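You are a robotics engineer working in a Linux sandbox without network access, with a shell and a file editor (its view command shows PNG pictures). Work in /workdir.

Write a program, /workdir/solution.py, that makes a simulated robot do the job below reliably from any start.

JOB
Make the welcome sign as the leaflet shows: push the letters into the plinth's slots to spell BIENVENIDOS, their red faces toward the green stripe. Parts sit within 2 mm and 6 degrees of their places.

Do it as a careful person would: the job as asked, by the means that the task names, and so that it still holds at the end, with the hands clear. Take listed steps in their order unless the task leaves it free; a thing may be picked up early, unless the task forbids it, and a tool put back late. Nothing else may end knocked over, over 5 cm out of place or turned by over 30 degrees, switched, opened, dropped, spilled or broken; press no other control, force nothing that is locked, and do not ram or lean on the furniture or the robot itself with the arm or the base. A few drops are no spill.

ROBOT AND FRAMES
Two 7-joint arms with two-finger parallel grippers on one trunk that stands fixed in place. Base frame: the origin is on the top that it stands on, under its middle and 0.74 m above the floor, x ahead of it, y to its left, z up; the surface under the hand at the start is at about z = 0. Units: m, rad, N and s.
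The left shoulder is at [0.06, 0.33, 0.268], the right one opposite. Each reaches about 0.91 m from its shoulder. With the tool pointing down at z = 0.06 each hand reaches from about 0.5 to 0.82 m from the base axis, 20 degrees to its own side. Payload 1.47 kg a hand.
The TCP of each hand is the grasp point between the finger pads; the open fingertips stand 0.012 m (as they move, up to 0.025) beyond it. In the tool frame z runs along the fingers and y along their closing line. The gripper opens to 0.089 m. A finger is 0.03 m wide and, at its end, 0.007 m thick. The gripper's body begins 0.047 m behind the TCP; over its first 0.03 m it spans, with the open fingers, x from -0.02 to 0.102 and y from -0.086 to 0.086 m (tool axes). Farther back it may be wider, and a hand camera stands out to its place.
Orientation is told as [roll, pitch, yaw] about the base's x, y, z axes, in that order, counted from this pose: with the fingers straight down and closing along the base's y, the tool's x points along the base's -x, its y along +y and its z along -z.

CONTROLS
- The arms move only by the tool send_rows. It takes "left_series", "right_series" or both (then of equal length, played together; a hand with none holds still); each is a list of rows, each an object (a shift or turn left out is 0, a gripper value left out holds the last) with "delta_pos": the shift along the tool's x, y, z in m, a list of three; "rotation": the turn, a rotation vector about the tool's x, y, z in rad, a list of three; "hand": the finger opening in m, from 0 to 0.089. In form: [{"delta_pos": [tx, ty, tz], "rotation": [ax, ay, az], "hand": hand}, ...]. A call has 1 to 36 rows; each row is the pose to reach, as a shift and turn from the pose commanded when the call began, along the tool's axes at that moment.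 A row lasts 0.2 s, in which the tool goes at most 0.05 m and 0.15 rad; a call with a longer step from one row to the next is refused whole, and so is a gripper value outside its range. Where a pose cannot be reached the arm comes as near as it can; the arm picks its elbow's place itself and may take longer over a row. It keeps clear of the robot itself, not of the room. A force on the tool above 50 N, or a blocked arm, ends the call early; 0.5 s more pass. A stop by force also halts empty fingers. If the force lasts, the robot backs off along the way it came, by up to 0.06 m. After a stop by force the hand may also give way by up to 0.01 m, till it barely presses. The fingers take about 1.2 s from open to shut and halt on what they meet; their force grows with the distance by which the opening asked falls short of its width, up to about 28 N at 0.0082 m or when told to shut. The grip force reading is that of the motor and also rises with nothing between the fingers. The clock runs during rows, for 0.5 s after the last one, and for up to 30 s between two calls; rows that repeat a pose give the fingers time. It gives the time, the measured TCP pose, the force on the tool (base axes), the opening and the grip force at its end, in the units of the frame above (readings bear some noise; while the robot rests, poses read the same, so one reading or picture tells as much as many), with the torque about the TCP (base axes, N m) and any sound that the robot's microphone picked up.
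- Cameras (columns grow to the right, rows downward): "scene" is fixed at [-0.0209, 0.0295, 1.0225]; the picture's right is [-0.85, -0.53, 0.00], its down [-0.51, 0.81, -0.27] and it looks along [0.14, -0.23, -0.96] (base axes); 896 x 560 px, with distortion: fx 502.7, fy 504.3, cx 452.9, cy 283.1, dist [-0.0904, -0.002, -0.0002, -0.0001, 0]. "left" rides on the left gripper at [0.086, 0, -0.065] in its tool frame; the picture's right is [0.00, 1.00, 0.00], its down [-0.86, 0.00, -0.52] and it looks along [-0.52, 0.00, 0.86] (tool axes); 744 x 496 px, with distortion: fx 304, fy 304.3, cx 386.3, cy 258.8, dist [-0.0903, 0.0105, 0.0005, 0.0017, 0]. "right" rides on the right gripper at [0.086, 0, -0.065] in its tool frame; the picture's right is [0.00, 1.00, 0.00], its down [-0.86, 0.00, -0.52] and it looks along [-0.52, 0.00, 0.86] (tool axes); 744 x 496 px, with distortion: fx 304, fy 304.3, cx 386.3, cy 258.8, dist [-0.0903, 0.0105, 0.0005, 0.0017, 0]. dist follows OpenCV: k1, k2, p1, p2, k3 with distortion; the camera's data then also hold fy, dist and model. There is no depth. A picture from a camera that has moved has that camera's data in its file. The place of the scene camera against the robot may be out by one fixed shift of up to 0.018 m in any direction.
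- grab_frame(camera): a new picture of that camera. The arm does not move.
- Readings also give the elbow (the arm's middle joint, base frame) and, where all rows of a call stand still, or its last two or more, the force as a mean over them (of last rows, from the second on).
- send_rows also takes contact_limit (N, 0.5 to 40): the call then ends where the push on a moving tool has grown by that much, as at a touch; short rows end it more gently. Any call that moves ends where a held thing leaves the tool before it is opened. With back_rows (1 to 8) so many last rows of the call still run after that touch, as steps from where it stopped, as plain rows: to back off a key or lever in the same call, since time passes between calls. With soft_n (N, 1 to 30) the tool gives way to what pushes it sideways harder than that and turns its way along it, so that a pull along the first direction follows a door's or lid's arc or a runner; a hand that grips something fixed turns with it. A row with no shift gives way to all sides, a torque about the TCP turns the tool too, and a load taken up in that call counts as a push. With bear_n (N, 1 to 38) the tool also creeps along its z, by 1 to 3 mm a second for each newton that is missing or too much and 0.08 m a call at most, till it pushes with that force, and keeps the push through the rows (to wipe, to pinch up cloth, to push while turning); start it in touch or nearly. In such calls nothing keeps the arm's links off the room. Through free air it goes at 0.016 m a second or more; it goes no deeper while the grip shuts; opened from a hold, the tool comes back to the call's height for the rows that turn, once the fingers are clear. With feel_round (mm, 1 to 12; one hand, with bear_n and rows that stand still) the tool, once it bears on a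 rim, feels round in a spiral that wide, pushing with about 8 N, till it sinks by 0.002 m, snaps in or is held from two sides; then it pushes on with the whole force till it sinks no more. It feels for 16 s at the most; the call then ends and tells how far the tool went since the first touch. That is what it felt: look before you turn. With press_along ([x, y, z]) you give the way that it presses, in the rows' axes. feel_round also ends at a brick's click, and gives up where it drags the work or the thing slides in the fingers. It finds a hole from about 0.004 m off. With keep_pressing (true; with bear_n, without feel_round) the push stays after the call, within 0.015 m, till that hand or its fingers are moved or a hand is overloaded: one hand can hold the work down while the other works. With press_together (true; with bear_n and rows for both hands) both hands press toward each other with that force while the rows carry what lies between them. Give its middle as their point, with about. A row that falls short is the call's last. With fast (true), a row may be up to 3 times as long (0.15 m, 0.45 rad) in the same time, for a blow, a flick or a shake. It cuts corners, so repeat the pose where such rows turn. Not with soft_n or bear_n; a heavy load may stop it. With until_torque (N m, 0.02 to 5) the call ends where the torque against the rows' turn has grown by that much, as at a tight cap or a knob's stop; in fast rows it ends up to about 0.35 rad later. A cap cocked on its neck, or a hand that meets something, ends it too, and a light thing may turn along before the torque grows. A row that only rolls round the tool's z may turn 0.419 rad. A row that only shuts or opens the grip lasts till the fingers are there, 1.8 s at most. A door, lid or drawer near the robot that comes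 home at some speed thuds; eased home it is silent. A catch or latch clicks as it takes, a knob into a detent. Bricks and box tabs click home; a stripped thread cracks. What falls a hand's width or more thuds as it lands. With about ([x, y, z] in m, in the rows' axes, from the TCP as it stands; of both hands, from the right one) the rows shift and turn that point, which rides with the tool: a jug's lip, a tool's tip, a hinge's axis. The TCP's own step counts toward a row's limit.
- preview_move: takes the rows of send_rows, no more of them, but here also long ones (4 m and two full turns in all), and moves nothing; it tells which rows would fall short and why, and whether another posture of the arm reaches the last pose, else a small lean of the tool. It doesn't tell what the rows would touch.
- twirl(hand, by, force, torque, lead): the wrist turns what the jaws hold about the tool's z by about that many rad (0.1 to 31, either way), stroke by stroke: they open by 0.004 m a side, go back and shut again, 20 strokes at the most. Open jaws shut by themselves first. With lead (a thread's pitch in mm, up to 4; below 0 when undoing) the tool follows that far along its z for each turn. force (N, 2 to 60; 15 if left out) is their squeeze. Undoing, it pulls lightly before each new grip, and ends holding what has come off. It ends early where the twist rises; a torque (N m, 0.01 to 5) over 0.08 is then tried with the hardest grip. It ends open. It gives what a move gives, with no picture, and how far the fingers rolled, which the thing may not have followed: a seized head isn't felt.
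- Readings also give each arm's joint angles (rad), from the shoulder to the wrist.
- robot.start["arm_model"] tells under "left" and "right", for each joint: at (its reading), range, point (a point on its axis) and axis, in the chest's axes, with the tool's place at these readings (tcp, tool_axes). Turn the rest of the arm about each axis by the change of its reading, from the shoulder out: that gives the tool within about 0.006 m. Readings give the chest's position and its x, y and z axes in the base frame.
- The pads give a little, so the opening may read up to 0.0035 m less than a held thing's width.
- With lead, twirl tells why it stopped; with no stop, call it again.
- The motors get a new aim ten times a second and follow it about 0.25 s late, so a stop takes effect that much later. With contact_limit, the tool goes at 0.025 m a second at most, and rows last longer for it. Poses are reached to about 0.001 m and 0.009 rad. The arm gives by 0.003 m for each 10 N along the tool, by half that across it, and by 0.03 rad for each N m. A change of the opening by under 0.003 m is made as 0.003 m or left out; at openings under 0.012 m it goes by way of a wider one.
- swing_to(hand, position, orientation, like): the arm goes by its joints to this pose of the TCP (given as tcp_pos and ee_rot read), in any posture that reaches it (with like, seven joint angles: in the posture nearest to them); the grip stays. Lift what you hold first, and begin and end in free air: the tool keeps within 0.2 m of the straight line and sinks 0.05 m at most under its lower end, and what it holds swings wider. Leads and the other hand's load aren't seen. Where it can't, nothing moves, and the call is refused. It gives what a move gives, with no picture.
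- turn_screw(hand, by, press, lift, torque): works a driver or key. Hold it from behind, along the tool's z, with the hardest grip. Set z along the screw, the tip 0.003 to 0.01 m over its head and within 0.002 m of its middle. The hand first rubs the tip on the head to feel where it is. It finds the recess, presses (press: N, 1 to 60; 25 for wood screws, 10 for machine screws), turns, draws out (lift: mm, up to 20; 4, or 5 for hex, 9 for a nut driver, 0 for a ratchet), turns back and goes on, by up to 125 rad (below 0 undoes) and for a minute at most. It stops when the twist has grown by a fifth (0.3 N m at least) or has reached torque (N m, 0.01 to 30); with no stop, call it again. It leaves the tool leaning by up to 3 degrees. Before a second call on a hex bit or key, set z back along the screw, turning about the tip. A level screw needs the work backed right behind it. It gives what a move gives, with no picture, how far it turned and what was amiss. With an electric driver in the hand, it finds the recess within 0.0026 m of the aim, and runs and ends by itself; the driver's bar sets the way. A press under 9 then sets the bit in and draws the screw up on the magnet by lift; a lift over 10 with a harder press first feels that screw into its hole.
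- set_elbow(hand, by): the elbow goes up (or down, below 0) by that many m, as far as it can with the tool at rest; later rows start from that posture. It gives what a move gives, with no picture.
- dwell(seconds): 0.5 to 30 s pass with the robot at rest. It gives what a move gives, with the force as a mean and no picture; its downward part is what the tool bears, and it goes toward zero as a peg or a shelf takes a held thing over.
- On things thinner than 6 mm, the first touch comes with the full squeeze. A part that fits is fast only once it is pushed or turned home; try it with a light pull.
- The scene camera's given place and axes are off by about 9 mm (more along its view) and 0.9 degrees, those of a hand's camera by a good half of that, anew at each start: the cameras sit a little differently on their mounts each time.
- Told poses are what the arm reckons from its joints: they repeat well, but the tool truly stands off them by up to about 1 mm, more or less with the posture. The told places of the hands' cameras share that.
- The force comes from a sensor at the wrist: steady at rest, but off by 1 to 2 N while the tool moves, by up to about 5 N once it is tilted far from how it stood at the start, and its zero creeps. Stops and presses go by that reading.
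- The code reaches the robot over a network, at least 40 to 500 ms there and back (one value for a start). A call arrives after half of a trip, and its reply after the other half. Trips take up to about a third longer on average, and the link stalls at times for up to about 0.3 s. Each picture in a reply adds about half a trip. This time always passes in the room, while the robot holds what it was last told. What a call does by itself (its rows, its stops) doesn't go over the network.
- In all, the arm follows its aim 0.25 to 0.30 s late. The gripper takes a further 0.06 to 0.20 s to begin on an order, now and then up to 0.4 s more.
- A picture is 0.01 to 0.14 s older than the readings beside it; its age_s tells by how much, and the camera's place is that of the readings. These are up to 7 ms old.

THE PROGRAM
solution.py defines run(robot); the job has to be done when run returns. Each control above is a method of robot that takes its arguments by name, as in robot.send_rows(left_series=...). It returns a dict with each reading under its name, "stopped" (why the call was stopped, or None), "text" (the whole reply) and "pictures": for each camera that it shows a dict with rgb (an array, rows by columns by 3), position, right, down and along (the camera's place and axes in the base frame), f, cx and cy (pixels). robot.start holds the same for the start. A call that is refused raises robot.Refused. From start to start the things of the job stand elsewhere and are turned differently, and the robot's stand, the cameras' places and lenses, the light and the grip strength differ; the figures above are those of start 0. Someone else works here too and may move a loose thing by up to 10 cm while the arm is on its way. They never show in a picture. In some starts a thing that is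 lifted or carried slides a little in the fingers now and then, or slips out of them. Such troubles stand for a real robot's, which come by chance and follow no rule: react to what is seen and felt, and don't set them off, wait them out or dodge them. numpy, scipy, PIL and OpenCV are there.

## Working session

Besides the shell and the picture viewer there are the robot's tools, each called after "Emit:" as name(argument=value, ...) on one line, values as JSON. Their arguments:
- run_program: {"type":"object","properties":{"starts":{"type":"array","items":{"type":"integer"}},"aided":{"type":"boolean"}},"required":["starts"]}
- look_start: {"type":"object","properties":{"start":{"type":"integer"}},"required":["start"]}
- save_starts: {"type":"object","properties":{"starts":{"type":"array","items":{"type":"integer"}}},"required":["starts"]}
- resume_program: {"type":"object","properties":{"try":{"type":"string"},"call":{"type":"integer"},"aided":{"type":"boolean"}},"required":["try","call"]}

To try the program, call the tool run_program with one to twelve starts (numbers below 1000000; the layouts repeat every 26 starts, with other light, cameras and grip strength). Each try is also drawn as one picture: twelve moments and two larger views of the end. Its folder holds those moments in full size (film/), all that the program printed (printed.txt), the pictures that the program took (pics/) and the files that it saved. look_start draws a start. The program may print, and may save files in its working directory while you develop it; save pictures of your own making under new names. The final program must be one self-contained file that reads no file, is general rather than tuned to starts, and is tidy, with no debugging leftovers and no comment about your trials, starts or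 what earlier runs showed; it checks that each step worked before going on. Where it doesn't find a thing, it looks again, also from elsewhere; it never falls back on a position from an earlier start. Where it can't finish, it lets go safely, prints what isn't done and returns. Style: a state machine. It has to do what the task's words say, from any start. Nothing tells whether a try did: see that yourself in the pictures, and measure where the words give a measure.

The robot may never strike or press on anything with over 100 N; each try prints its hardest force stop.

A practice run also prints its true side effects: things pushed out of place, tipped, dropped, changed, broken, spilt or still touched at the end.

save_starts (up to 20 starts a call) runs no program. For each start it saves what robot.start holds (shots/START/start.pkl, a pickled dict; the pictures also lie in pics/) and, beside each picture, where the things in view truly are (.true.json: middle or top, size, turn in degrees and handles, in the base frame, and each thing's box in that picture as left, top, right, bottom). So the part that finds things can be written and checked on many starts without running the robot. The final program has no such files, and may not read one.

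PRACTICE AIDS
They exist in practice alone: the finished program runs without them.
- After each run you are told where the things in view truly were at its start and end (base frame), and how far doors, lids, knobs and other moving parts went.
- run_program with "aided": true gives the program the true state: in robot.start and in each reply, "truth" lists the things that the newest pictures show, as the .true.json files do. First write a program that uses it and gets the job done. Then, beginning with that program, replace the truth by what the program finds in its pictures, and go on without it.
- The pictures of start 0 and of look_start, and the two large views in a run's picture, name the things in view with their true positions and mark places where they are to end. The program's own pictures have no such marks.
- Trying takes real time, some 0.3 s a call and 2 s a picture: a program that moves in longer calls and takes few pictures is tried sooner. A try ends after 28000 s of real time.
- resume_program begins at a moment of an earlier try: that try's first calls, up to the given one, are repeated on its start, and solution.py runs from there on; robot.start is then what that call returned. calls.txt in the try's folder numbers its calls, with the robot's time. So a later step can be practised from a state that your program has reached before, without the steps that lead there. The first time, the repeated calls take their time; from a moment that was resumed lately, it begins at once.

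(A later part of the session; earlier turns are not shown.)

View /workdir/dev/m1.png

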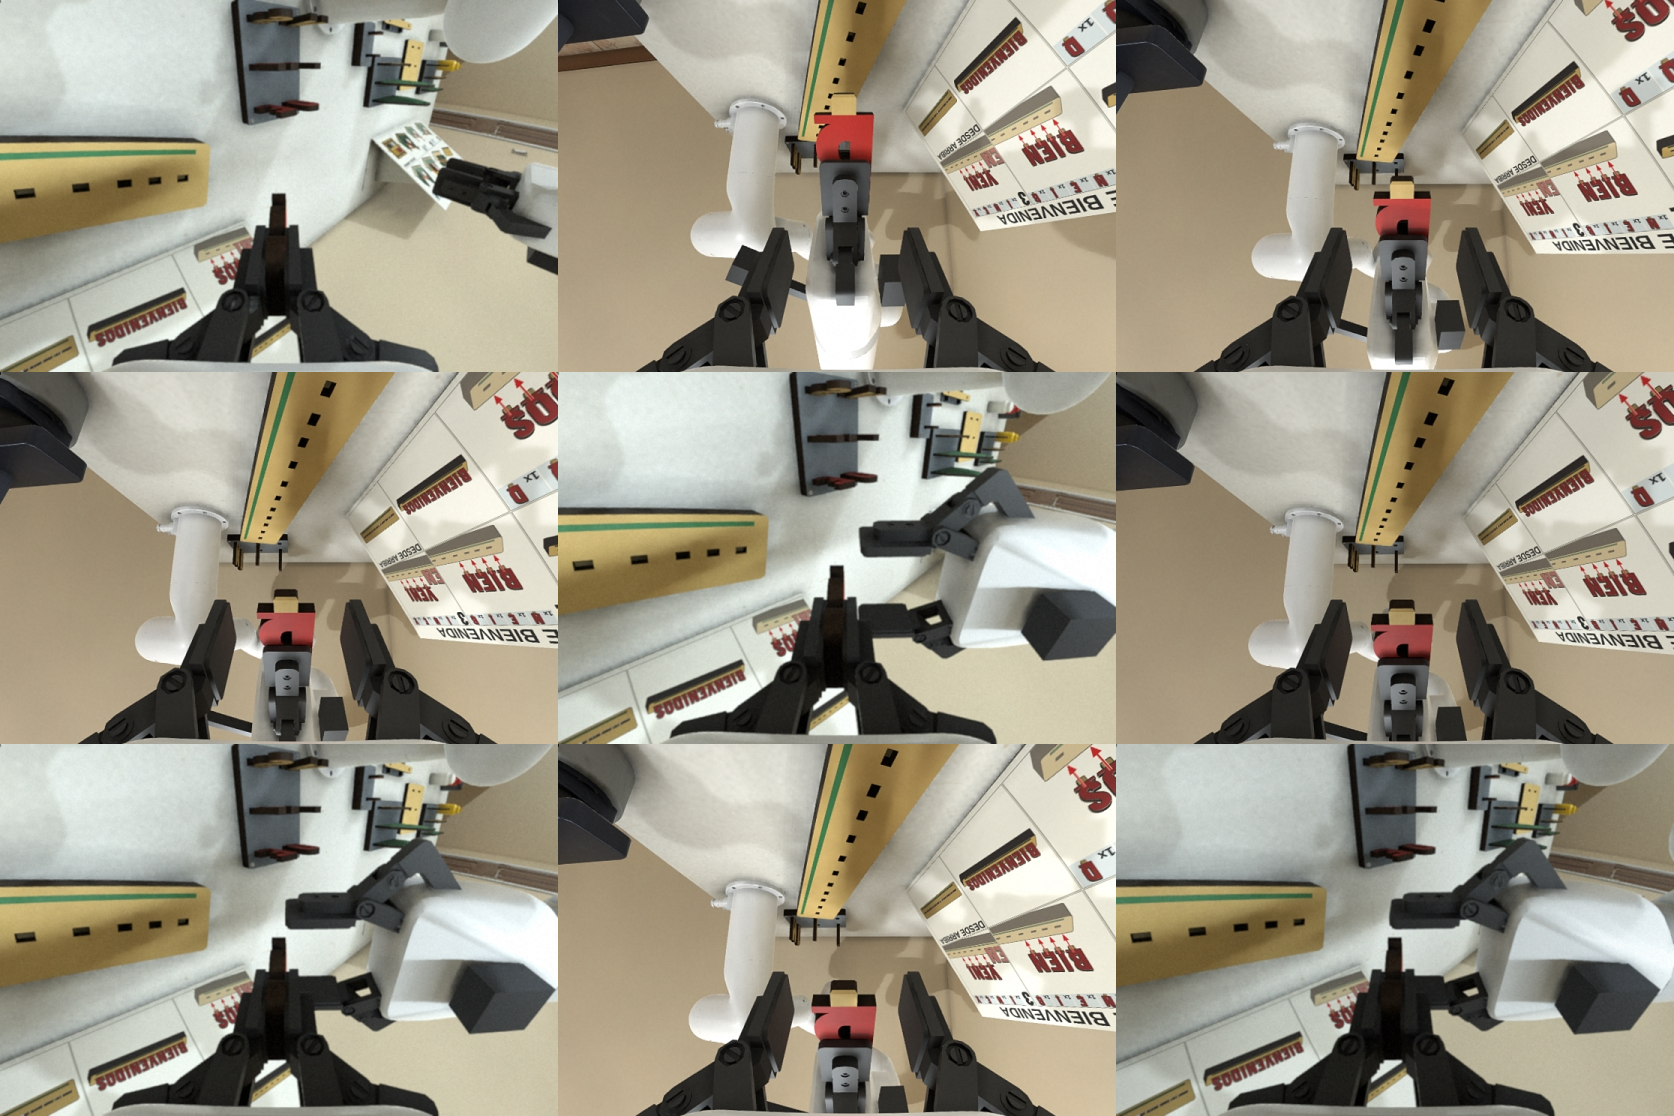

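```bash
cd /workdir/dev; wc -l src/*.py *.py; cat build.sh; cat src/a_head.py src/b_kin.py src/c_plan.py
```

```text
   82 src/a_head.py
  142 src/b_kin.py
  155 src/c_plan.py
  195 src/d_vision.py
  140 src/e_plinth.py
   83 src/f1_letters.py
   97 src/f2_racks.py
   69 src/f3_hold.py
  160 src/g_arm.py
  330 src/h_job.py
   35 base.py
    8 crop.py
   43 devlog.py
   25 exp1.py
   42 exp2.py
   47 exp3.py
   45 exp4.py
    9 exp5.py
   18 exp6.py
   17 exp7.py
   39 kin.py
   23 lib.py
   77 model.py
   12 mont.py
   41 ovl.py
 1934 total
#!/bin/bash
# usage: build.sh [extra files...]  -> solution.py
cd /workdir; cat dev/src/*.py "$@" > solution.py; python3 -m py_compile solution.py
"""Builds the BIENVENIDOS sign: takes the letters from their racks and pushes them into the plinth.

Units are m, rad and N.  A pose is a 4 x 4 matrix in the robot's base frame.
"""
from collections import namedtuple
from enum import Enum, auto

import cv2
import numpy as np
from scipy.optimize import least_squares, linear_sum_assignment
from scipy.sparse.csgraph import dijkstra
from scipy.spatial.transform import Rotation

HANDS = ("left", "right")
UP = np.array([0.0, 0.0, 1.0])


# ---------------------------------------------------------------------------------------------
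# Poses
# ---------------------------------------------------------------------------------------------

TOOL_DOWN = np.diag([-1.0, 1.0, -1.0])


def pose(shift=(0, 0, 0), turn=(0, 0, 0)):
    """The pose with this shift and this rotation vector."""
    result = np.eye(4)
    result[:3, :3] = cv2.Rodrigues(np.array(turn, float))[0]
    result[:3, 3] = shift
    return result


def tool_pose(position, angles):
    """The pose of a tool that is told as a position and roll, pitch and yaw."""
    result = pose(position)
    result[:3, :3] = Rotation.from_euler("xyz", angles).as_matrix() @ TOOL_DOWN
    return result


def shifted(frame, shift):
    return pose(shift) @ frame


def raised(frame, height):
    return shifted(frame, height * UP)


def inverse(frame):
    return np.linalg.inv(frame)


def apply(frame, points):
    return np.asarray(points, float) @ frame[:3, :3].T + frame[:3, 3]


def turn_of(frame):
    return Rotation.from_matrix(frame[:3, :3]).as_rotvec()


def apart(first, second):
    """The distance and the angle between two poses."""
    step = inverse(first) @ second
    return np.linalg.norm(step[:3, 3]), np.linalg.norm(turn_of(step))


def unit(vectors):
    return vectors / (np.linalg.norm(vectors, axis=-1, keepdims=True) + 1e-12)


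def dot(first, second):
    return np.einsum("...i,...i->...", first, second)


def lattice(*axes):
    """All combinations of the values along each axis, as an array of points."""
    return np.stack(np.meshgrid(*axes, indexing="ij"), axis=-1)


def wrap(angle):
    return (angle + np.pi) % (2 * np.pi) - np.pi


# ---------------------------------------------------------------------------------------------
# The arms' kinematics and shape.  The left arm is the mirror image of the right one.
# ---------------------------------------------------------------------------------------------

SHOULDER = np.array([0.06, -0.33, 0.268])
MIRROR = np.diag([1.0, -1.0, 1.0, 1.0])
UPPER_ARM = (0.0525, 0.293)
FOREARM = (0.0775, 0.3425)
WRIST = (0.076, 0.097)
FLANGE_TO_TCP = 0.15
JOINT_LOW = np.array([-3.054, -2.024, -3.054, 0.45, -3.054, -1.658, -3.054])
JOINT_HIGH = np.array([3.054, 2.059, 3.054, 3.159, 3.054, 3.106, 3.054])
LINKS = [pose(shift, (quarters * np.pi / 2, 0, 0)) for shift, quarters in (
    ((0, 0, SHOULDER[2]), 0), ((0, 0, 0), -1), ((0, -UPPER_ARM[1], 0), 1), ((UPPER_ARM[0], 0, 0), 1),
    ((FOREARM[0], -FOREARM[1], 0), 1), ((0, 0, 0), 1), ((*WRIST, 0), -1))]
TOOL = 8

# Capsules: the link's number, two points in the link's frame, the radius.
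CAPSULES = np.array([
    (0, 0, 0, 0, 0, 0, 0.16, 0.046),
    (1, 0, 0, -0.11, 0, 0, 0, 0.046),
    (1, 0, -0.012, 0, 0, 0.04, 0, 0.048),
    (2, 0, 0, 0.07, 0, -0.125, 0.07, 0.048),
    (2, 0, -0.125, 0.07, 0, -0.125, 0, 0.048),
    (2, 0, -0.125, 0, 0, -0.19, 0, 0.044),
    (3, 0, 0, -0.1, 0.0525, 0, 0, 0.044),
    (3, 0.0525, 0.015, 0, 0.0525, -0.04, 0, 0.044),
    (4, 0, 0, 0.06, 0.0775, -0.085, 0.06, 0.04),
    (4, 0.0775, -0.085, 0.06, 0.0775, -0.085, 0, 0.042),
    (4, 0.0775, -0.085, 0, 0.0775, -0.16, 0, 0.04),
    (5, 0, 0, -0.17, 0, 0.055, -0.09, 0.033),
    (5, 0, 0.055, -0.09, 0, 0.055, 0, 0.033),
    (6, 0, 0, 0, 0.076, -0.01, 0, 0.04),
    (6, 0.076, -0.01, 0, 0.076, 0.07, 0, 0.04),
    (TOOL, 0, 0, -0.15, 0, 0, -0.08, 0.04),
    (TOOL, 0, -0.015, -0.08, 0, 0.015, -0.08, 0.038),
    (TOOL, 0.086, 0, -0.072, 0.04, 0, -0.125, 0.022),
    (TOOL, 0, 0, -0.03, 0, 0, 0.035, 0.035)])
CAPSULE_LINK = CAPSULES[:, 0].astype(int)
CAPSULE_RADIUS = CAPSULES[:, 7]
MOVING = slice(3, None)
OWN_PAIRS = np.array([(i, j) for i, a in enumerate(CAPSULE_LINK) for j, b in enumerate(CAPSULE_LINK)
                      if a <= 3 and b >= 5 and b - a >= 3]).T
# The mast between the arms: foot, plate, pole and head.
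MAST = np.array([
    (0, 0, 0, 0, 0, 0.06, 0.05),
    (0.05, 0, 0.1, -0.07, 0, 0.1, 0.03),
    (0, 0, 0.1, -0.12, 0, 0.7, 0.022),
    (-0.1, 0, 0.78, -0.11, 0, 0.78, 0.09)])


def link_frames(hand, joints):
    """The poses of base, links and tool, for each row of joint angles."""
    angles = np.array(joints, float).reshape(-1, 7)
    angles[:, 3] = np.pi - angles[:, 3]
    spins = np.tile(np.eye(4), (len(angles), 7, 1, 1))
    spins[..., 0, 0] = spins[..., 1, 1] = np.cos(angles)
    spins[..., 1, 0] = np.sin(angles)
    spins[..., 0, 1] = -spins[..., 1, 0]
    frames = np.empty((len(angles), TOOL + 1, 4, 4))
    frames[:, 0] = pose(SHOULDER * (1, 1, 0))
    for joint, link in enumerate(LINKS):
        frames[:, joint + 1] = frames[:, joint] @ link @ spins[:, joint]
    frames[:, TOOL] = frames[:, TOOL - 1] @ pose(FLANGE_TO_TCP * UP)
    if hand == "left":
        frames = MIRROR @ frames
        frames[:, TOOL] = frames[:, TOOL] @ MIRROR
    return frames


def tool_at(hand, joints):
    return link_frames(hand, joints)[0, TOOL]


def postures(hand, tool, count=90):
    """Joint angles that put the tool at this pose, sampled over the last joint."""
    if hand == "left":
        tool = MIRROR @ tool @ MIRROR
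    q7 = np.linspace(JOINT_LOW[6], JOINT_HIGH[6], count)
    x6 = np.outer(np.cos(q7), tool[:3, 0]) - np.outer(np.sin(q7), tool[:3, 1])
    z6 = np.cross(x6, tool[:3, 2])
    wrist = tool[:3, 3] - (FLANGE_TO_TCP + WRIST[1]) * tool[:3, 2] - WRIST[0] * x6 - SHOULDER
    reach, outward = np.linalg.norm(wrist, axis=1), unit(wrist)
    upper, fore = np.hypot(*UPPER_ARM), np.hypot(*FOREARM)
    with np.errstate(invalid="ignore", divide="ignore"):
        bend = np.arccos((upper ** 2 + fore ** 2 - reach ** 2) / (2 * upper * fore))
        bend = (bend - np.arctan2(*UPPER_ARM) - np.arctan2(*FOREARM))[:, None]
        sin, cos = np.sin(bend), np.cos(bend)
        ahead = (UPPER_ARM[0] + FOREARM[0] * cos + FOREARM[1] * sin) / reach[:, None]
        above = (UPPER_ARM[1] + FOREARM[0] * sin - FOREARM[1] * cos) / reach[:, None]
        slant = dot(z6, outward)[:, None]
        across = z6 - slant * outward
        swivel = np.arccos((cos * above - sin * ahead) * slant
                           / ((sin * above + cos * ahead) * np.sqrt(1 - slant ** 2)))
    found = []
    for side in (1, -1):
        spoke = np.cos(swivel) * unit(across) + side * np.sin(swivel) * np.cross(outward, unit(across))
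        x3, z3 = ahead * outward + above * spoke, above * outward - ahead * spoke
        y3 = np.cross(z3, x3)
        x4, z5 = cos * x3 + sin * z3, sin * x3 - cos * z3
        x5 = np.cross(z5, z6)
        q1, q2 = np.arctan2(z3[:, 1], z3[:, 0]), np.arccos(np.clip(z3[:, 2], -1, 1))
        q3 = np.arctan2(y3[:, 2], -x3[:, 2])
        rest = (np.pi - bend[:, 0], np.arctan2(-dot(x5, y3), dot(x5, x4)),
                np.arctan2(dot(x6, z5), dot(x6, x5)), q7)
        found.append(np.column_stack((q1, q2, q3, *rest)))
        found.append(np.column_stack((wrap(q1 + np.pi), -q2, wrap(q3 + np.pi), *rest)))
    found = np.concatenate(found)
    return found[((found > JOINT_LOW) & (found < JOINT_HIGH)).all(axis=1)]


def follow(hand, joints, tool, steps=6):
    """The joint angles that each given posture comes to when its tool goes straight to a pose (or each to its own)."""
    joints = np.array(joints, float).reshape(-1, 7)
    senses = np.array([1, 1, 1, -1, 1, 1, 1])[:, None] * (-1 if hand == "left" else 1)
    for share in [1 / left for left in range(steps, 0, -1)] + [1, 1]:
        frames = link_frames(hand, joints)
        axes, tips = frames[:, 1:TOOL, :3, 2] * senses, frames[:, TOOL, :3, 3]
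        rates = np.concatenate((np.cross(axes, tips[:, None] - frames[:, 1:TOOL, :3, 3]), axes), axis=2)
        turns = Rotation.from_matrix(tool[..., :3, :3] @ frames[:, TOOL, :3, :3].transpose(0, 2, 1))
        error = np.concatenate((tool[..., :3, 3] - tips, turns.as_rotvec()), axis=1)
        weights = np.linalg.solve(rates.transpose(0, 2, 1) @ rates + 1e-5 * np.eye(6), error[..., None])
        joints = joints + share * (rates @ weights)[..., 0]
    return joints


def capsule_ends(frames):
    links = frames[:, CAPSULE_LINK]
    return [np.einsum("ncij,cj->nci", links[..., :3, :3], CAPSULES[:, i:i + 3]) + links[..., :3, 3]
            for i in (1, 4)]


def segment_distance(a, b, c, d):
    """The distance between the segments from a to b and from c to d."""
    u, v, w = b - a, d - c, a - c
    uu, uv, vv, uw, vw = dot(u, u), dot(u, v), dot(v, v), dot(u, w), dot(v, w)
    s = np.clip((uv * vw - vv * uw) / (uu * vv - uv * uv + 1e-12), 0, 1)
    t = np.clip((uv * s + vw) / vv, 0, 1)
    s = np.clip((uv * t - uw) / uu, 0, 1)
    return np.linalg.norm(w + s[..., None] * u - t[..., None] * v, axis=-1)


# ---------------------------------------------------------------------------------------------
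# Planning
# ---------------------------------------------------------------------------------------------

ROBOT_MARGIN = 0.02             # what the arm's controller keeps between parts of the robot
AMPLE = 0.022                   # more clearance than this is no better
WORK_HEIGHT = 0.1               # letters on the plinth stand no higher
EASEL_HEIGHT = 0.28
EASEL_SLOPE = np.radians(55)
REACH_AHEAD = 0.55              # the arms stay within the bench's depth ...
REACH_ASIDE = 0.73              # ... and this far to either side


class Space:
    """What the arms have to keep clear of.

    The work lies below WORK_HEIGHT.  Ahead of it, from easel_foot on, room is left for the leaflet
    on its easel, and outside of the left shoulder for whatever else stands on the bench.
    """

    def __init__(self):
        self.easel_foot = 0.26
        self.rng = np.random.default_rng(0)

    def room_clearance(self, points):
        x, y, z = np.moveaxis(points, -1, 0)
        slope = z * np.cos(EASEL_SLOPE) - (x - self.easel_foot) * np.sin(EASEL_SLOPE)
        easel = np.maximum(slope, z - EASEL_HEIGHT)
        neighbours = np.maximum(0.42 - y, z - 0.2)
        return np.minimum.reduce((z - WORK_HEIGHT, easel, neighbours, REACH_AHEAD - x, REACH_ASIDE - abs(y)))

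    def clearance(self, hand, joints, other=None, working=False):
        """The least clearance of each posture.

        other is the other arm's posture, or None to count its column alone.  A working hand has its
        fingers down among the parts.
        """
        joints = np.reshape(joints, (-1, 7))
        a, b = capsule_ends(link_frames(hand, joints))
        i, j = OWN_PAIRS
        own = segment_distance(a[:, i], b[:, i], a[:, j], b[:, j]) - CAPSULE_RADIUS[i] - CAPSULE_RADIUS[j]
        c, d = capsule_ends(link_frames(other_hand(hand), np.zeros(7) if other is None else other))
        fixed = np.column_stack((c[0], d[0], CAPSULE_RADIUS))
        if other is None:
            fixed = np.vstack((fixed[:2], fixed[1] + (0, 0, 0.1, 0, 0, 0, 0.014)))
        fixed = np.vstack((fixed, MAST))
        a, b, radius = a[:, MOVING], b[:, MOVING], CAPSULE_RADIUS[MOVING]
        robot = segment_distance(a[:, :, None], b[:, :, None], fixed[:, :3], fixed[:, 3:6]) - fixed[:, 6]
        robot = np.minimum(own.min(axis=1), (robot.min(axis=2) - radius).min(axis=1)) - ROBOT_MARGIN
        room = np.minimum(self.room_clearance(a), self.room_clearance(b)) - radius
        if working:
            room = room[:, :-1] + 0.01
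        joint_ends = 0.12 * np.minimum(joints - JOINT_LOW, JOINT_HIGH - joints).min(axis=1)
        return np.minimum.reduce((robot, room.min(axis=1), joint_ends))

    def working_postures(self, hand, way, other):
        """The postures from which the tool can go straight from pose to pose of a way, and their clearances."""
        firsts = lasts = postures(hand, way[0])
        clearances = self.clearance(hand, firsts, other, True) if len(firsts) else np.zeros(0)
        for tool in way[1:]:
            firsts, lasts, clearances = (column[clearances > 0] for column in (firsts, lasts, clearances))
            if not len(firsts):
                break
            reached = follow(hand, lasts, tool)
            missed = np.linalg.norm(link_frames(hand, reached)[:, TOOL, :3, 3] - tool[:3, 3], axis=1)
            for joints in ((lasts + reached) / 2, reached):
                clearances = np.minimum(clearances, self.clearance(hand, joints, other, True))
            clearances[(missed > 0.001) | (abs(reached - lasts).max(axis=1) > 0.9)] = 0
            lasts = reached
        return firsts[clearances > 0], clearances[clearances > 0]

    def swings(self, hand, starts, ends, other, samples):
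        """The least clearance and the cost of each straight way in joint space from starts to ends.

        A way is cheap if the joints turn little and the tool stays low, upright and over the bench.
        """
        starts, ends = np.broadcast_arrays(np.reshape(starts, (-1, 7)), np.reshape(ends, (-1, 7)))
        shares = np.linspace(0, 1, samples + 2)
        joints = starts[:, None] + shares[:, None] * (ends - starts)[:, None]
        tools = link_frames(hand, joints)[:, TOOL].reshape(len(starts), -1, 4, 4)
        tips = tools[..., :3, 3]
        first, last = tips[:, :1], tips[:, -1:]
        stray = segment_distance(tips, tips + 1e-6, first, last + 1e-6).max(axis=1)
        sink = np.minimum(first, last)[:, 0, 2] - tips[..., 2].min(axis=1)
        clearances = np.minimum(0.18 - stray, 0.06 - sink * 1.5)
        usable = clearances > 0
        if usable.any():
            inner = self.clearance(hand, joints[usable, 1:-1], other).reshape(-1, samples)
            clearances[usable] = np.minimum(clearances[usable], inner.min(axis=1))
        x, y, z = np.moveaxis(tips, -1, 0)
        astray = sum(np.maximum(beyond, 0) for beyond in (z - 0.2, 0.13 - x, x - self.easel_foot, abs(y) - 0.55))
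        spans = abs(ends - starts)
        effort = 0.5 + spans.max(axis=1) + 0.1 * spans.sum(axis=1)
        return clearances, effort * (1 + (12 * astray + 2 * (1 + tools[..., 2, 2])).mean(axis=1))

    def route(self, hand, start, goal, other):
        """The postures to swing through from start to goal, the goal included; or None."""
        wanted = min(0.016, *(self.clearance(hand, (start, goal), other) - 0.004))
        (clearance,), (cost,) = self.swings(hand, start, goal, other, 30)
        if clearance > wanted and cost < 3 + abs(goal - start).max():
            return [goal]
        for count in (70, 140, 280):
            nodes = np.vstack((start, goal, self.via_postures(hand, start, goal, other, count)))
            i, j = np.triu_indices(len(nodes), 1)
            tried = (abs(nodes[i] - nodes[j]).max(axis=1) < 2.4) | (i < 2)
            i, j = i[tried], j[tried]
            graph = np.zeros((len(nodes), len(nodes)))
            for part in np.array_split(np.arange(len(i)), len(i) // 500 + 1):
                clearances, costs = self.swings(hand, nodes[i[part]], nodes[j[part]], other, 3)
                graph[i[part], j[part]] = costs * (clearances > wanted)
            while True:
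                onward = dijkstra(graph, directed=False, indices=1, return_predecessors=True)[1]
                if onward[0] < 0:
                    break
                way = [0]
                while way[-1] != 1:
                    way.append(onward[way[-1]])
                way = np.array(way)
                blocked = self.swings(hand, nodes[way[:-1]], nodes[way[1:]], other, 24)[0] <= wanted
                if not blocked.any():
                    return list(nodes[way[1:]])
                graph[way[:-1][blocked], way[1:][blocked]] = graph[way[1:][blocked], way[:-1][blocked]] = 0
        return None

    def via_postures(self, hand, start, goal, other, count):
        """Clear postures from about the way between two others, most of them low and upright."""
        rng, draws = self.rng, count * 40
        shares = np.clip(rng.uniform(-0.2, 1.2, (draws, 1)) + rng.normal(0, 0.2, (draws, 7)), 0, 1)
        spread = rng.uniform(0.1, 0.2 + count / 250, (draws, 1))
        vias = start + shares * (goal - start) + rng.normal(0, spread, shares.shape)
        low = vias[:count * 10]
        tools = link_frames(hand, low)[:, TOOL]
        righting = np.cross(tools[:, :3, 2], -UP) * rng.uniform(0.7, 1.1, (len(low), 1))
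        tools[:, :3, :3] = Rotation.from_rotvec(righting).as_matrix() @ tools[:, :3, :3]
        tools[:, 0, 3] = np.clip(tools[:, 0, 3], 0.15, self.easel_foot + 0.02)
        tools[:, 2, 3] = rng.uniform(0.195, 0.26, len(low))
        groups = []
        for group, share in ((follow(hand, low, tools, 3), 0.6), (vias[count * 10:], 0.4)):
            group = np.clip(group, JOINT_LOW + 0.2, JOINT_HIGH - 0.2)
            group = group[link_frames(hand, group)[:, TOOL, 2, 2] < 0][:count * 8]
            groups.append(group[self.clearance(hand, group, other) > 0.02][:int(count * share)])
        return np.vstack(groups)


def detour(first, second):
    """How much clearance it is worth to be spared the way between two postures."""
    spans = abs(first - second)
    wrist_flips = first[..., 5] * second[..., 5] < 0
    return 0.002 * spans.max(axis=-1) + 0.0006 * spans.sum(axis=-1) + 0.006 * wrist_flips


def other_hand(hand):
    return HANDS[1 - HANDS.index(hand)]
```

```bash
cd /workdir/dev; cat src/d_vision.py src/e_plinth.py
```

```text
# ---------------------------------------------------------------------------------------------
# Pictures and edge fitting
# ---------------------------------------------------------------------------------------------

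def told_camera(data):
    axes = np.column_stack((data["right"], data["down"], data["along"]))
    return pose(data["position"], Rotation.from_matrix(axes).as_rotvec())


class Picture:
    """A hand camera's picture, balanced to a white bench.  mount is the camera's pose in the tool's frame."""

    def __init__(self, data, tool, mount):
        self.tool, self.mount = tool, mount
        self.focal = np.array([data["f"], data.get("fy", data["f"])])
        self.centre = np.array([data["cx"], data["cy"]])
        self.distortion = np.array(data.get("dist", np.zeros(5)), float)
        rgb = np.asarray(data["rgb"], np.float32)
        self.size = np.array(rgb.shape[1::-1])
        some = rgb[::6, ::6].reshape(-1, 3)
        bright = some[(some[:, 2] >= np.percentile(some[:, 2], 80)) & (some.max(axis=1) < 253)]
        self.rgb = rgb / np.maximum(np.median(bright if len(bright) else some, axis=0), 1)

    @property
    def frame(self):
        return self.tool @ self.mount

    def pixels(self, points):
        """Where points, given in the camera's frame, show in the picture; far outside if they do not."""
        depth = np.maximum(points[..., 2], 1e-3)
        x, y = points[..., 0] / depth, points[..., 1] / depth
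        square = np.minimum(x * x + y * y, 3.0)
        k1, k2, p1, p2, k3 = self.distortion
        scale = 1 + square * (k1 + square * (k2 + square * k3))
        inside = square < 3.0
        u = x * scale + inside * (2 * p1 * x * y + p2 * (square + 2 * x * x))
        v = y * scale + inside * (2 * p2 * x * y + p1 * (square + 2 * y * y))
        return np.clip(np.stack((u, v), axis=-1) * self.focal + self.centre, -2e4, 2e4)

    def project(self, points):
        return self.pixels(apply(inverse(self.frame), points))

    def shows(self, pixels, border=2):
        return ((pixels > border) & (pixels < self.size - 1 - border)).all(axis=-1)

    def rays(self, pixels):
        """The directions, in the base frame, in which these pixels look."""
        matrix = np.array([[self.focal[0], 0, self.centre[0]], [0, self.focal[1], self.centre[1]], [0, 0, 1]])
        flat = cv2.undistortPoints(np.array(pixels, float).reshape(-1, 1, 2), matrix, self.distortion)[:, 0]
        return unit(np.column_stack((flat, np.ones(len(flat)))) @ self.frame[:3, :3].T)

    def on_level(self, pixels, height):
        """The points at this height that the pixels show."""
        rays, eye = self.rays(pixels), self.frame[:3, 3]
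        return eye + rays * ((height - eye[2]) / np.minimum(rays[:, 2], -1e-3))[:, None]

    def colours(self, pixels):
        """The colours at these pixels; black outside of the picture."""
        flat = pixels.reshape(-1, 2).astype(np.float32)
        padded = np.vstack((flat, np.zeros((-len(flat) % 256, 2), np.float32))).reshape(-1, 256, 2)
        found = cv2.remap(self.rgb, padded, None, cv2.INTER_LINEAR).reshape(-1, 3)
        return found[:len(flat)].reshape(*pixels.shape[:-1], 3)

    def colours_at(self, points):
        return self.colours(self.project(points))


def is_tan(rgb):
    r, g, b = np.moveaxis(rgb, -1, 0)
    return (r > 0.22) & (g > 0.66 * r) & (g < 0.98 * r) & (b < 0.68 * r)


def is_dark(rgb):
    return rgb.max(axis=-1) < 0.45


def is_green(rgb):
    r, g, b = np.moveaxis(rgb, -1, 0)
    return (g > 1.2 * r + 0.02) & (g > 1.1 * b)


def redness(rgb):
    """About 0 for grey, tan and dark brown, about 1 for the letters' red."""
    r, g, b = np.moveaxis(rgb, -1, 0)
    return (r - 1.3 * g) / (0.55 * r + 0.03)


def is_red(rgb):
    return (redness(rgb) > 0.5) & (rgb[..., 0] > 0.12)


# Points on a thing's edges, in its own frame: where they are, the way along the edge, the way across
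# it from the marked side to the other, and the weights of red, green and blue that fall across it.
Edges = namedtuple("Edges", "points along across weights")
RED_CHANNEL = (1, 0, 0)
WARMTH = (1, 0, -1)


def line_edges(corners, weights, spacing, trim=0.001):
    """Edges along a counter-clockwise outline in the plane z = 0, marked on its inside."""
    corners = np.array(corners, float)
    points, along = [], []
    for start, end in zip(corners, np.roll(corners, -1, axis=0)):
        length = np.linalg.norm(end - start) - 2 * trim
        count = int(np.ceil(length / spacing))
        for share in (np.arange(count) + 0.5) / max(count, 1):
            points.append((*(start + unit(end - start) * (trim + share * length)), 0))
            along.append((*unit(end - start), 0))
    return Edges(np.array(points), np.array(along), np.cross(along, UP), np.tile(weights, (len(points), 1)))


def join_edges(parts):
    return Edges(*(np.concatenate(columns) for columns in zip(*parts)))


def rectangle(x, y, length, width):
    return [(x + a * length / 2, y + b * width / 2) for a, b in ((-1, -1), (1, -1), (1, 1), (-1, 1))]


Matches = namedtuple("Matches", "points pixels normals")


def match_edges(picture, seen_from, edges, reach, marked):
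    """Finds a thing's edges within reach pixels of where they are expected.

    seen_from is the thing's pose in the camera's frame; marked tells the colour on the marked side.
    """
    pixels, ahead, outside = (picture.pixels(apply(seen_from, edges.points + 1e-4 * way))
                              for way in (0, edges.along, edges.across))
    tangents = unit(ahead - pixels)
    normals = tangents[:, ::-1] * (1, -1)
    normals *= np.sign(dot(normals, outside - pixels))[:, None]
    keep = picture.shows(pixels, reach + 4)
    if not keep.any():
        return Matches(np.zeros((0, 3)), np.zeros((0, 2)), np.zeros((0, 2)))
    pixels, tangents, normals = pixels[keep], tangents[keep], normals[keep]
    offsets = np.arange(-reach - 3, reach + 3.01, 0.5)
    lines = pixels[:, None] + offsets[:, None] * normals[:, None]
    profiles = sum(picture.colours(lines + side * tangents[:, None]) for side in (-0.8, 0, 0.8)) / 3
    values = dot(profiles, edges.weights[keep][:, None])
    falls = cv2.GaussianBlur(values[:, :-2] - values[:, 2:], (7, 1), 1.2)
    rows = np.arange(len(falls))
    favoured = falls * (1 - 0.4 * (offsets[1:-1] / (reach + 1)) ** 2)
    peak = favoured[:, 5:-5].argmax(axis=1) + 5
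    peak = peak + (falls[rows, peak + 1] > falls[rows, peak]) - (falls[rows, peak - 1] > falls[rows, peak])
    before, top, after = (falls[rows, peak + step] for step in (-1, 0, 1))
    shift = offsets[peak + 1] + 0.25 * (before - after) / np.minimum(before - 2 * top + after, -1e-9)
    good = (top >= before) & (top >= after) & (top > 0.02) & marked(profiles[rows, peak - 3])
    return Matches(edges.points[keep][good], (pixels + shift[:, None] * normals)[good], normals[good])


def misses(picture, seen_from, matches):
    return dot(picture.pixels(apply(seen_from, matches.points)) - matches.pixels, matches.normals)


Sighting = namedtuple("Sighting", "picture edges marked")


def fit(sightings, poses_for, spreads, reaches):
    """The unknowns that best lay the edges of each sighting onto its picture.

    poses_for(unknowns) gives the pose of each sighted thing in its camera's frame.  The unknowns are
    expected within their spreads of zero.  Also returns the edge points that agree, for each sighting.
    """
    spreads = np.array(spreads, float)
    scaled = np.zeros(len(spreads))
    for reach in reaches:
        matched = [match_edges(s.picture, seen_from, s.edges, reach, s.marked)
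                   for s, seen_from in zip(sightings, poses_for(scaled * spreads))]

        def errors(values):
            return np.concatenate([misses(s.picture, seen_from, matches) for s, seen_from, matches
                                   in zip(sightings, poses_for(values * spreads), matched)])

        now = errors(scaled)
        slopes = np.column_stack([(errors(scaled + step) - now) / 1e-3 for step in 1e-3 * np.eye(len(scaled))])
        for width in np.geomspace(reach, max(reach / 5, 0.5), 6):
            weights = 1 / (1 + (now / width) ** 2) ** 2
            normal = slopes.T @ (weights[:, None] * slopes) + np.eye(len(scaled))
            scaled = scaled - np.linalg.solve(normal, slopes.T @ (weights * now) + scaled)
            now = errors(scaled)
    agreeing = [matches.points[abs(misses(s.picture, seen_from, matches)) < 0.8]
                for s, seen_from, matches in zip(sightings, poses_for(scaled * spreads), matched)]
    return scaled * spreads, agreeing


def nudge(values):
    return pose(values[:3], values[3:6])


def slid(frame, values):
    """The frame, shifted along its x and y and turned about its z."""
    return frame @ pose((values[0], values[1], 0), (0, 0, values[2]))


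# ---------------------------------------------------------------------------------------------
# The plinth.  Its frame lies in the middle of its top, x in reading direction, y away from the stripe.
# ---------------------------------------------------------------------------------------------

WORD = "BIENVENIDOS"
PLINTH_LENGTH, PLINTH_WIDTH, PLINTH_HEIGHT = 0.445, 0.09, 0.038
SLOT_X = np.array([-186.7, -153.2, -121.3, -81.7, -38.6, 1.8, 41.4, 76.1, 109.3, 148.7, 187.5]) / 1000
SLOT_LENGTH, SLOT_WIDTH = 0.014, 0.009
STRIPE_Y, STRIPE_LENGTH, STRIPE_WIDTH = -0.034, 0.405, 0.0058
ARM_ERROR = (0.0005,) * 3 + (0.0012,) * 3
FINGER_WIDTH, FINGER_THICKNESS = 0.03, 0.007
FINGERTIP = 0.0233              # beyond the TCP, with the fingers half open
MOUNT_ERROR = (0.006,) * 3 + (0.012,) * 3


def plinth_edges(filled=0):
    """The edges on the plinth's top, without the first slots if these are filled."""
    outline = line_edges(rectangle(0, 0, PLINTH_LENGTH, PLINTH_WIDTH), WARMTH, 0.005, 0.008)
    stripe = rectangle(0, STRIPE_Y, STRIPE_LENGTH, STRIPE_WIDTH)
    slots = [rectangle(x, 0, SLOT_LENGTH, SLOT_WIDTH) for x in SLOT_X[filled:]]
    return join_edges([outline, line_edges(stripe[::-1], RED_CHANNEL, 0.005, 0.0015)]
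                      + [line_edges(slot[::-1], RED_CHANNEL, 0.0025, 0.0015) for slot in slots])


def plinth_likeness(pictures, plinths, filled):
    """How well the pictures bear out each of these poses of the plinth, and how much of it they show."""
    run = np.arange(-0.2, 0.201, 0.008)
    lengthwise = [(x, y) for x in np.linspace(-0.219, 0.219, 56) for y in (-0.022, 0.02, 0.04)]
    between = [(x + side * 0.011, 0) for x in SLOT_X[filled:] for side in (-1, 1)]
    beyond = [(x, y) for x in (-0.226, 0.226) for y in np.linspace(-0.04, 0.04, 9)]
    holes = [(x + side * 0.004, 0) for x in SLOT_X[filled:] for side in (-1, 1)]
    groups = ((lengthwise + between, is_tan, 1), ([(x, STRIPE_Y) for x in run], is_green, 3),
              (beyond, is_tan, -3), ([(x, -0.05) for x in run], is_tan, -1))
    total = np.zeros(len(plinths))
    for picture in pictures:
        def colours(flat):
            points = np.column_stack((np.reshape(flat, (-1, 2)), np.zeros((len(flat), 1)), np.ones(len(flat))))
            return picture.colours_at(np.einsum("nij,kj->nki", plinths[:, :3], points))

        for flat, test, weight in groups:
            total += weight * test(colours(flat)).sum(axis=1)
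        if holes:
            rims = colours(between)
            total += 3 * (is_tan(rims) & (colours(holes)[..., 0] < 0.75 * rims[..., 0])).sum(axis=1)
    return total


def guess_plinth(pictures, filled=0):
    """The plinth's pose to within a few mm, from its green stripe; None if the pictures do not show it."""
    step = 0.002
    grid = lattice(np.arange(0, 0.6, step), np.arange(-0.75, 0.55, step), [PLINTH_HEIGHT])[:, :, 0]
    guesses = []
    for picture in pictures:
        green = is_green(picture.colours_at(grid)).astype(np.uint8)
        count, labels = cv2.connectedComponents(cv2.dilate(green, np.ones((3, 3))))
        sizes = np.bincount(labels[green > 0], minlength=count)
        for label in np.argsort(-sizes)[:5]:
            points = grid[(labels == label) & (green > 0)]
            if len(points) < 40:
                continue
            middle = points.mean(axis=0)
            spread, axes = np.linalg.svd(points - middle, full_matrices=False)[1:]
            if spread[1] / np.sqrt(len(points)) > 0.004 or spread[0] < 4 * spread[1]:
                continue
            for sense in (1, -1):
                line = pose(middle, np.arctan2(sense * axes[0, 1], sense * axes[0, 0]) * UP)
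                guesses += [line @ pose((x, -STRIPE_Y, 0)) for x in np.arange(-0.2, 0.2, step)]
    if not guesses:
        return None
    scores = plinth_likeness(pictures, np.array(guesses), filled)
    return guesses[scores.argmax()] if scores.max() > 120 else None


def fit_plinth(picture, plinth, filled):
    """The plinth's pose as this picture shows it near the given one; None unless its edges bear that out."""
    def poses_for(values):
        return [inverse(picture.frame @ nudge(values[3:])) @ slid(plinth, values)]

    sighting = Sighting(picture, plinth_edges(filled), is_tan)
    values, (agreeing,) = fit([sighting], poses_for, (0.02, 0.02, 0.05) + ARM_ERROR, (6, 3, 2))
    crosswise = (abs(abs(agreeing[:, 0]) - PLINTH_LENGTH / 2) < 1e-4) | (abs(agreeing[:, 1]) < 0.004)
    NOTE("fit_plinth", len(agreeing), crosswise.sum(), values[:3])
    return slid(plinth, values) if len(agreeing) > 50 and crosswise.sum() > 8 else None


def fingertip_edges(gap):
    """The outer edges and the ends of the half-open fingertips on the camera's side, in the tool's frame."""
    outer = gap / 2 + FINGER_THICKNESS
    rows = []
    for side in (-1, 1):
        rows += [((side * outer, FINGERTIP - back), (0, 1), (side, 0)) for back in np.linspace(0.001, 0.011, 11)]
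        rows += [((side * (outer - inward), FINGERTIP), (1, 0), (0, 1)) for inward in np.linspace(0.001, 0.004, 7)]
    points, along, across = (np.insert(np.array(column, float), 0, 0, axis=1) for column in zip(*rows))
    return Edges(points + (FINGER_WIDTH / 2, 0, 0), along, across, np.tile(-np.array(RED_CHANNEL), (len(rows), 1)))


def guess_mount(pictures, gap):
    """The camera's mount to within a few mm, from where the pictures show the dark fingertips."""
    edges = fingertip_edges(gap)
    shifts = lattice(*[np.arange(-0.021, 0.022, 0.0015)] * 3).reshape(-1, 1, 3)
    contrast = np.zeros(len(shifts))
    for picture in pictures:
        for side in (-1, 1):
            points = apply(picture.tool, edges.points + side * 0.001 * edges.across - shifts)
            contrast -= side * is_dark(picture.colours_at(points)).sum(axis=1)
    return shifted(pictures[0].mount, shifts[contrast >= contrast.max() - 1].mean(axis=(0, 1)))


def calibrate(pictures, gap, filled):
    """A hand camera's mount and the plinth's pose, from pictures of the plinth and the fingertips.

    The pictures are taken from several sides.  Returns None unless each of them bears the result out.
    """
    sightings = ([Sighting(picture, plinth_edges(filled), is_tan) for picture in pictures]
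                 + [Sighting(picture, fingertip_edges(gap), is_dark) for picture in pictures])

    def attempt(mount):
        for picture in pictures:
            picture.mount = mount
        guess = guess_plinth(pictures, filled)
        if guess is None:
            return 0, None, None

        def poses_for(values):
            placed, camera = raised(slid(guess, values), values[3]), mount @ nudge(values[4:])
            return ([inverse(picture.tool @ camera @ nudge(values[10 + 6 * k:])) @ placed
                     for k, picture in enumerate(pictures)] + [inverse(camera)] * len(pictures))

        spreads = (0.02, 0.02, 0.05, 0.001) + MOUNT_ERROR + ARM_ERROR * len(pictures)
        values, agreeing = fit(sightings, poses_for, spreads, (10, 7, 4, 2, 2))
        return min(map(len, agreeing[:len(pictures)])), mount @ nudge(values[4:]), slid(guess, values)

    rough, tips = guess_mount(pictures, gap), pose((FINGER_WIDTH / 2, 0, FINGERTIP))
    tilts = lattice((0, -0.025, 0.025), (0, -0.025, 0.025), [0]).reshape(-1, 3)
    support, *result = max((attempt(tips @ pose(turn=tilt) @ inverse(tips) @ rough) for tilt in tilts),
                           key=lambda tried: tried[0])
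    NOTE("calibrate", support)
    return result if support > 160 else None
```

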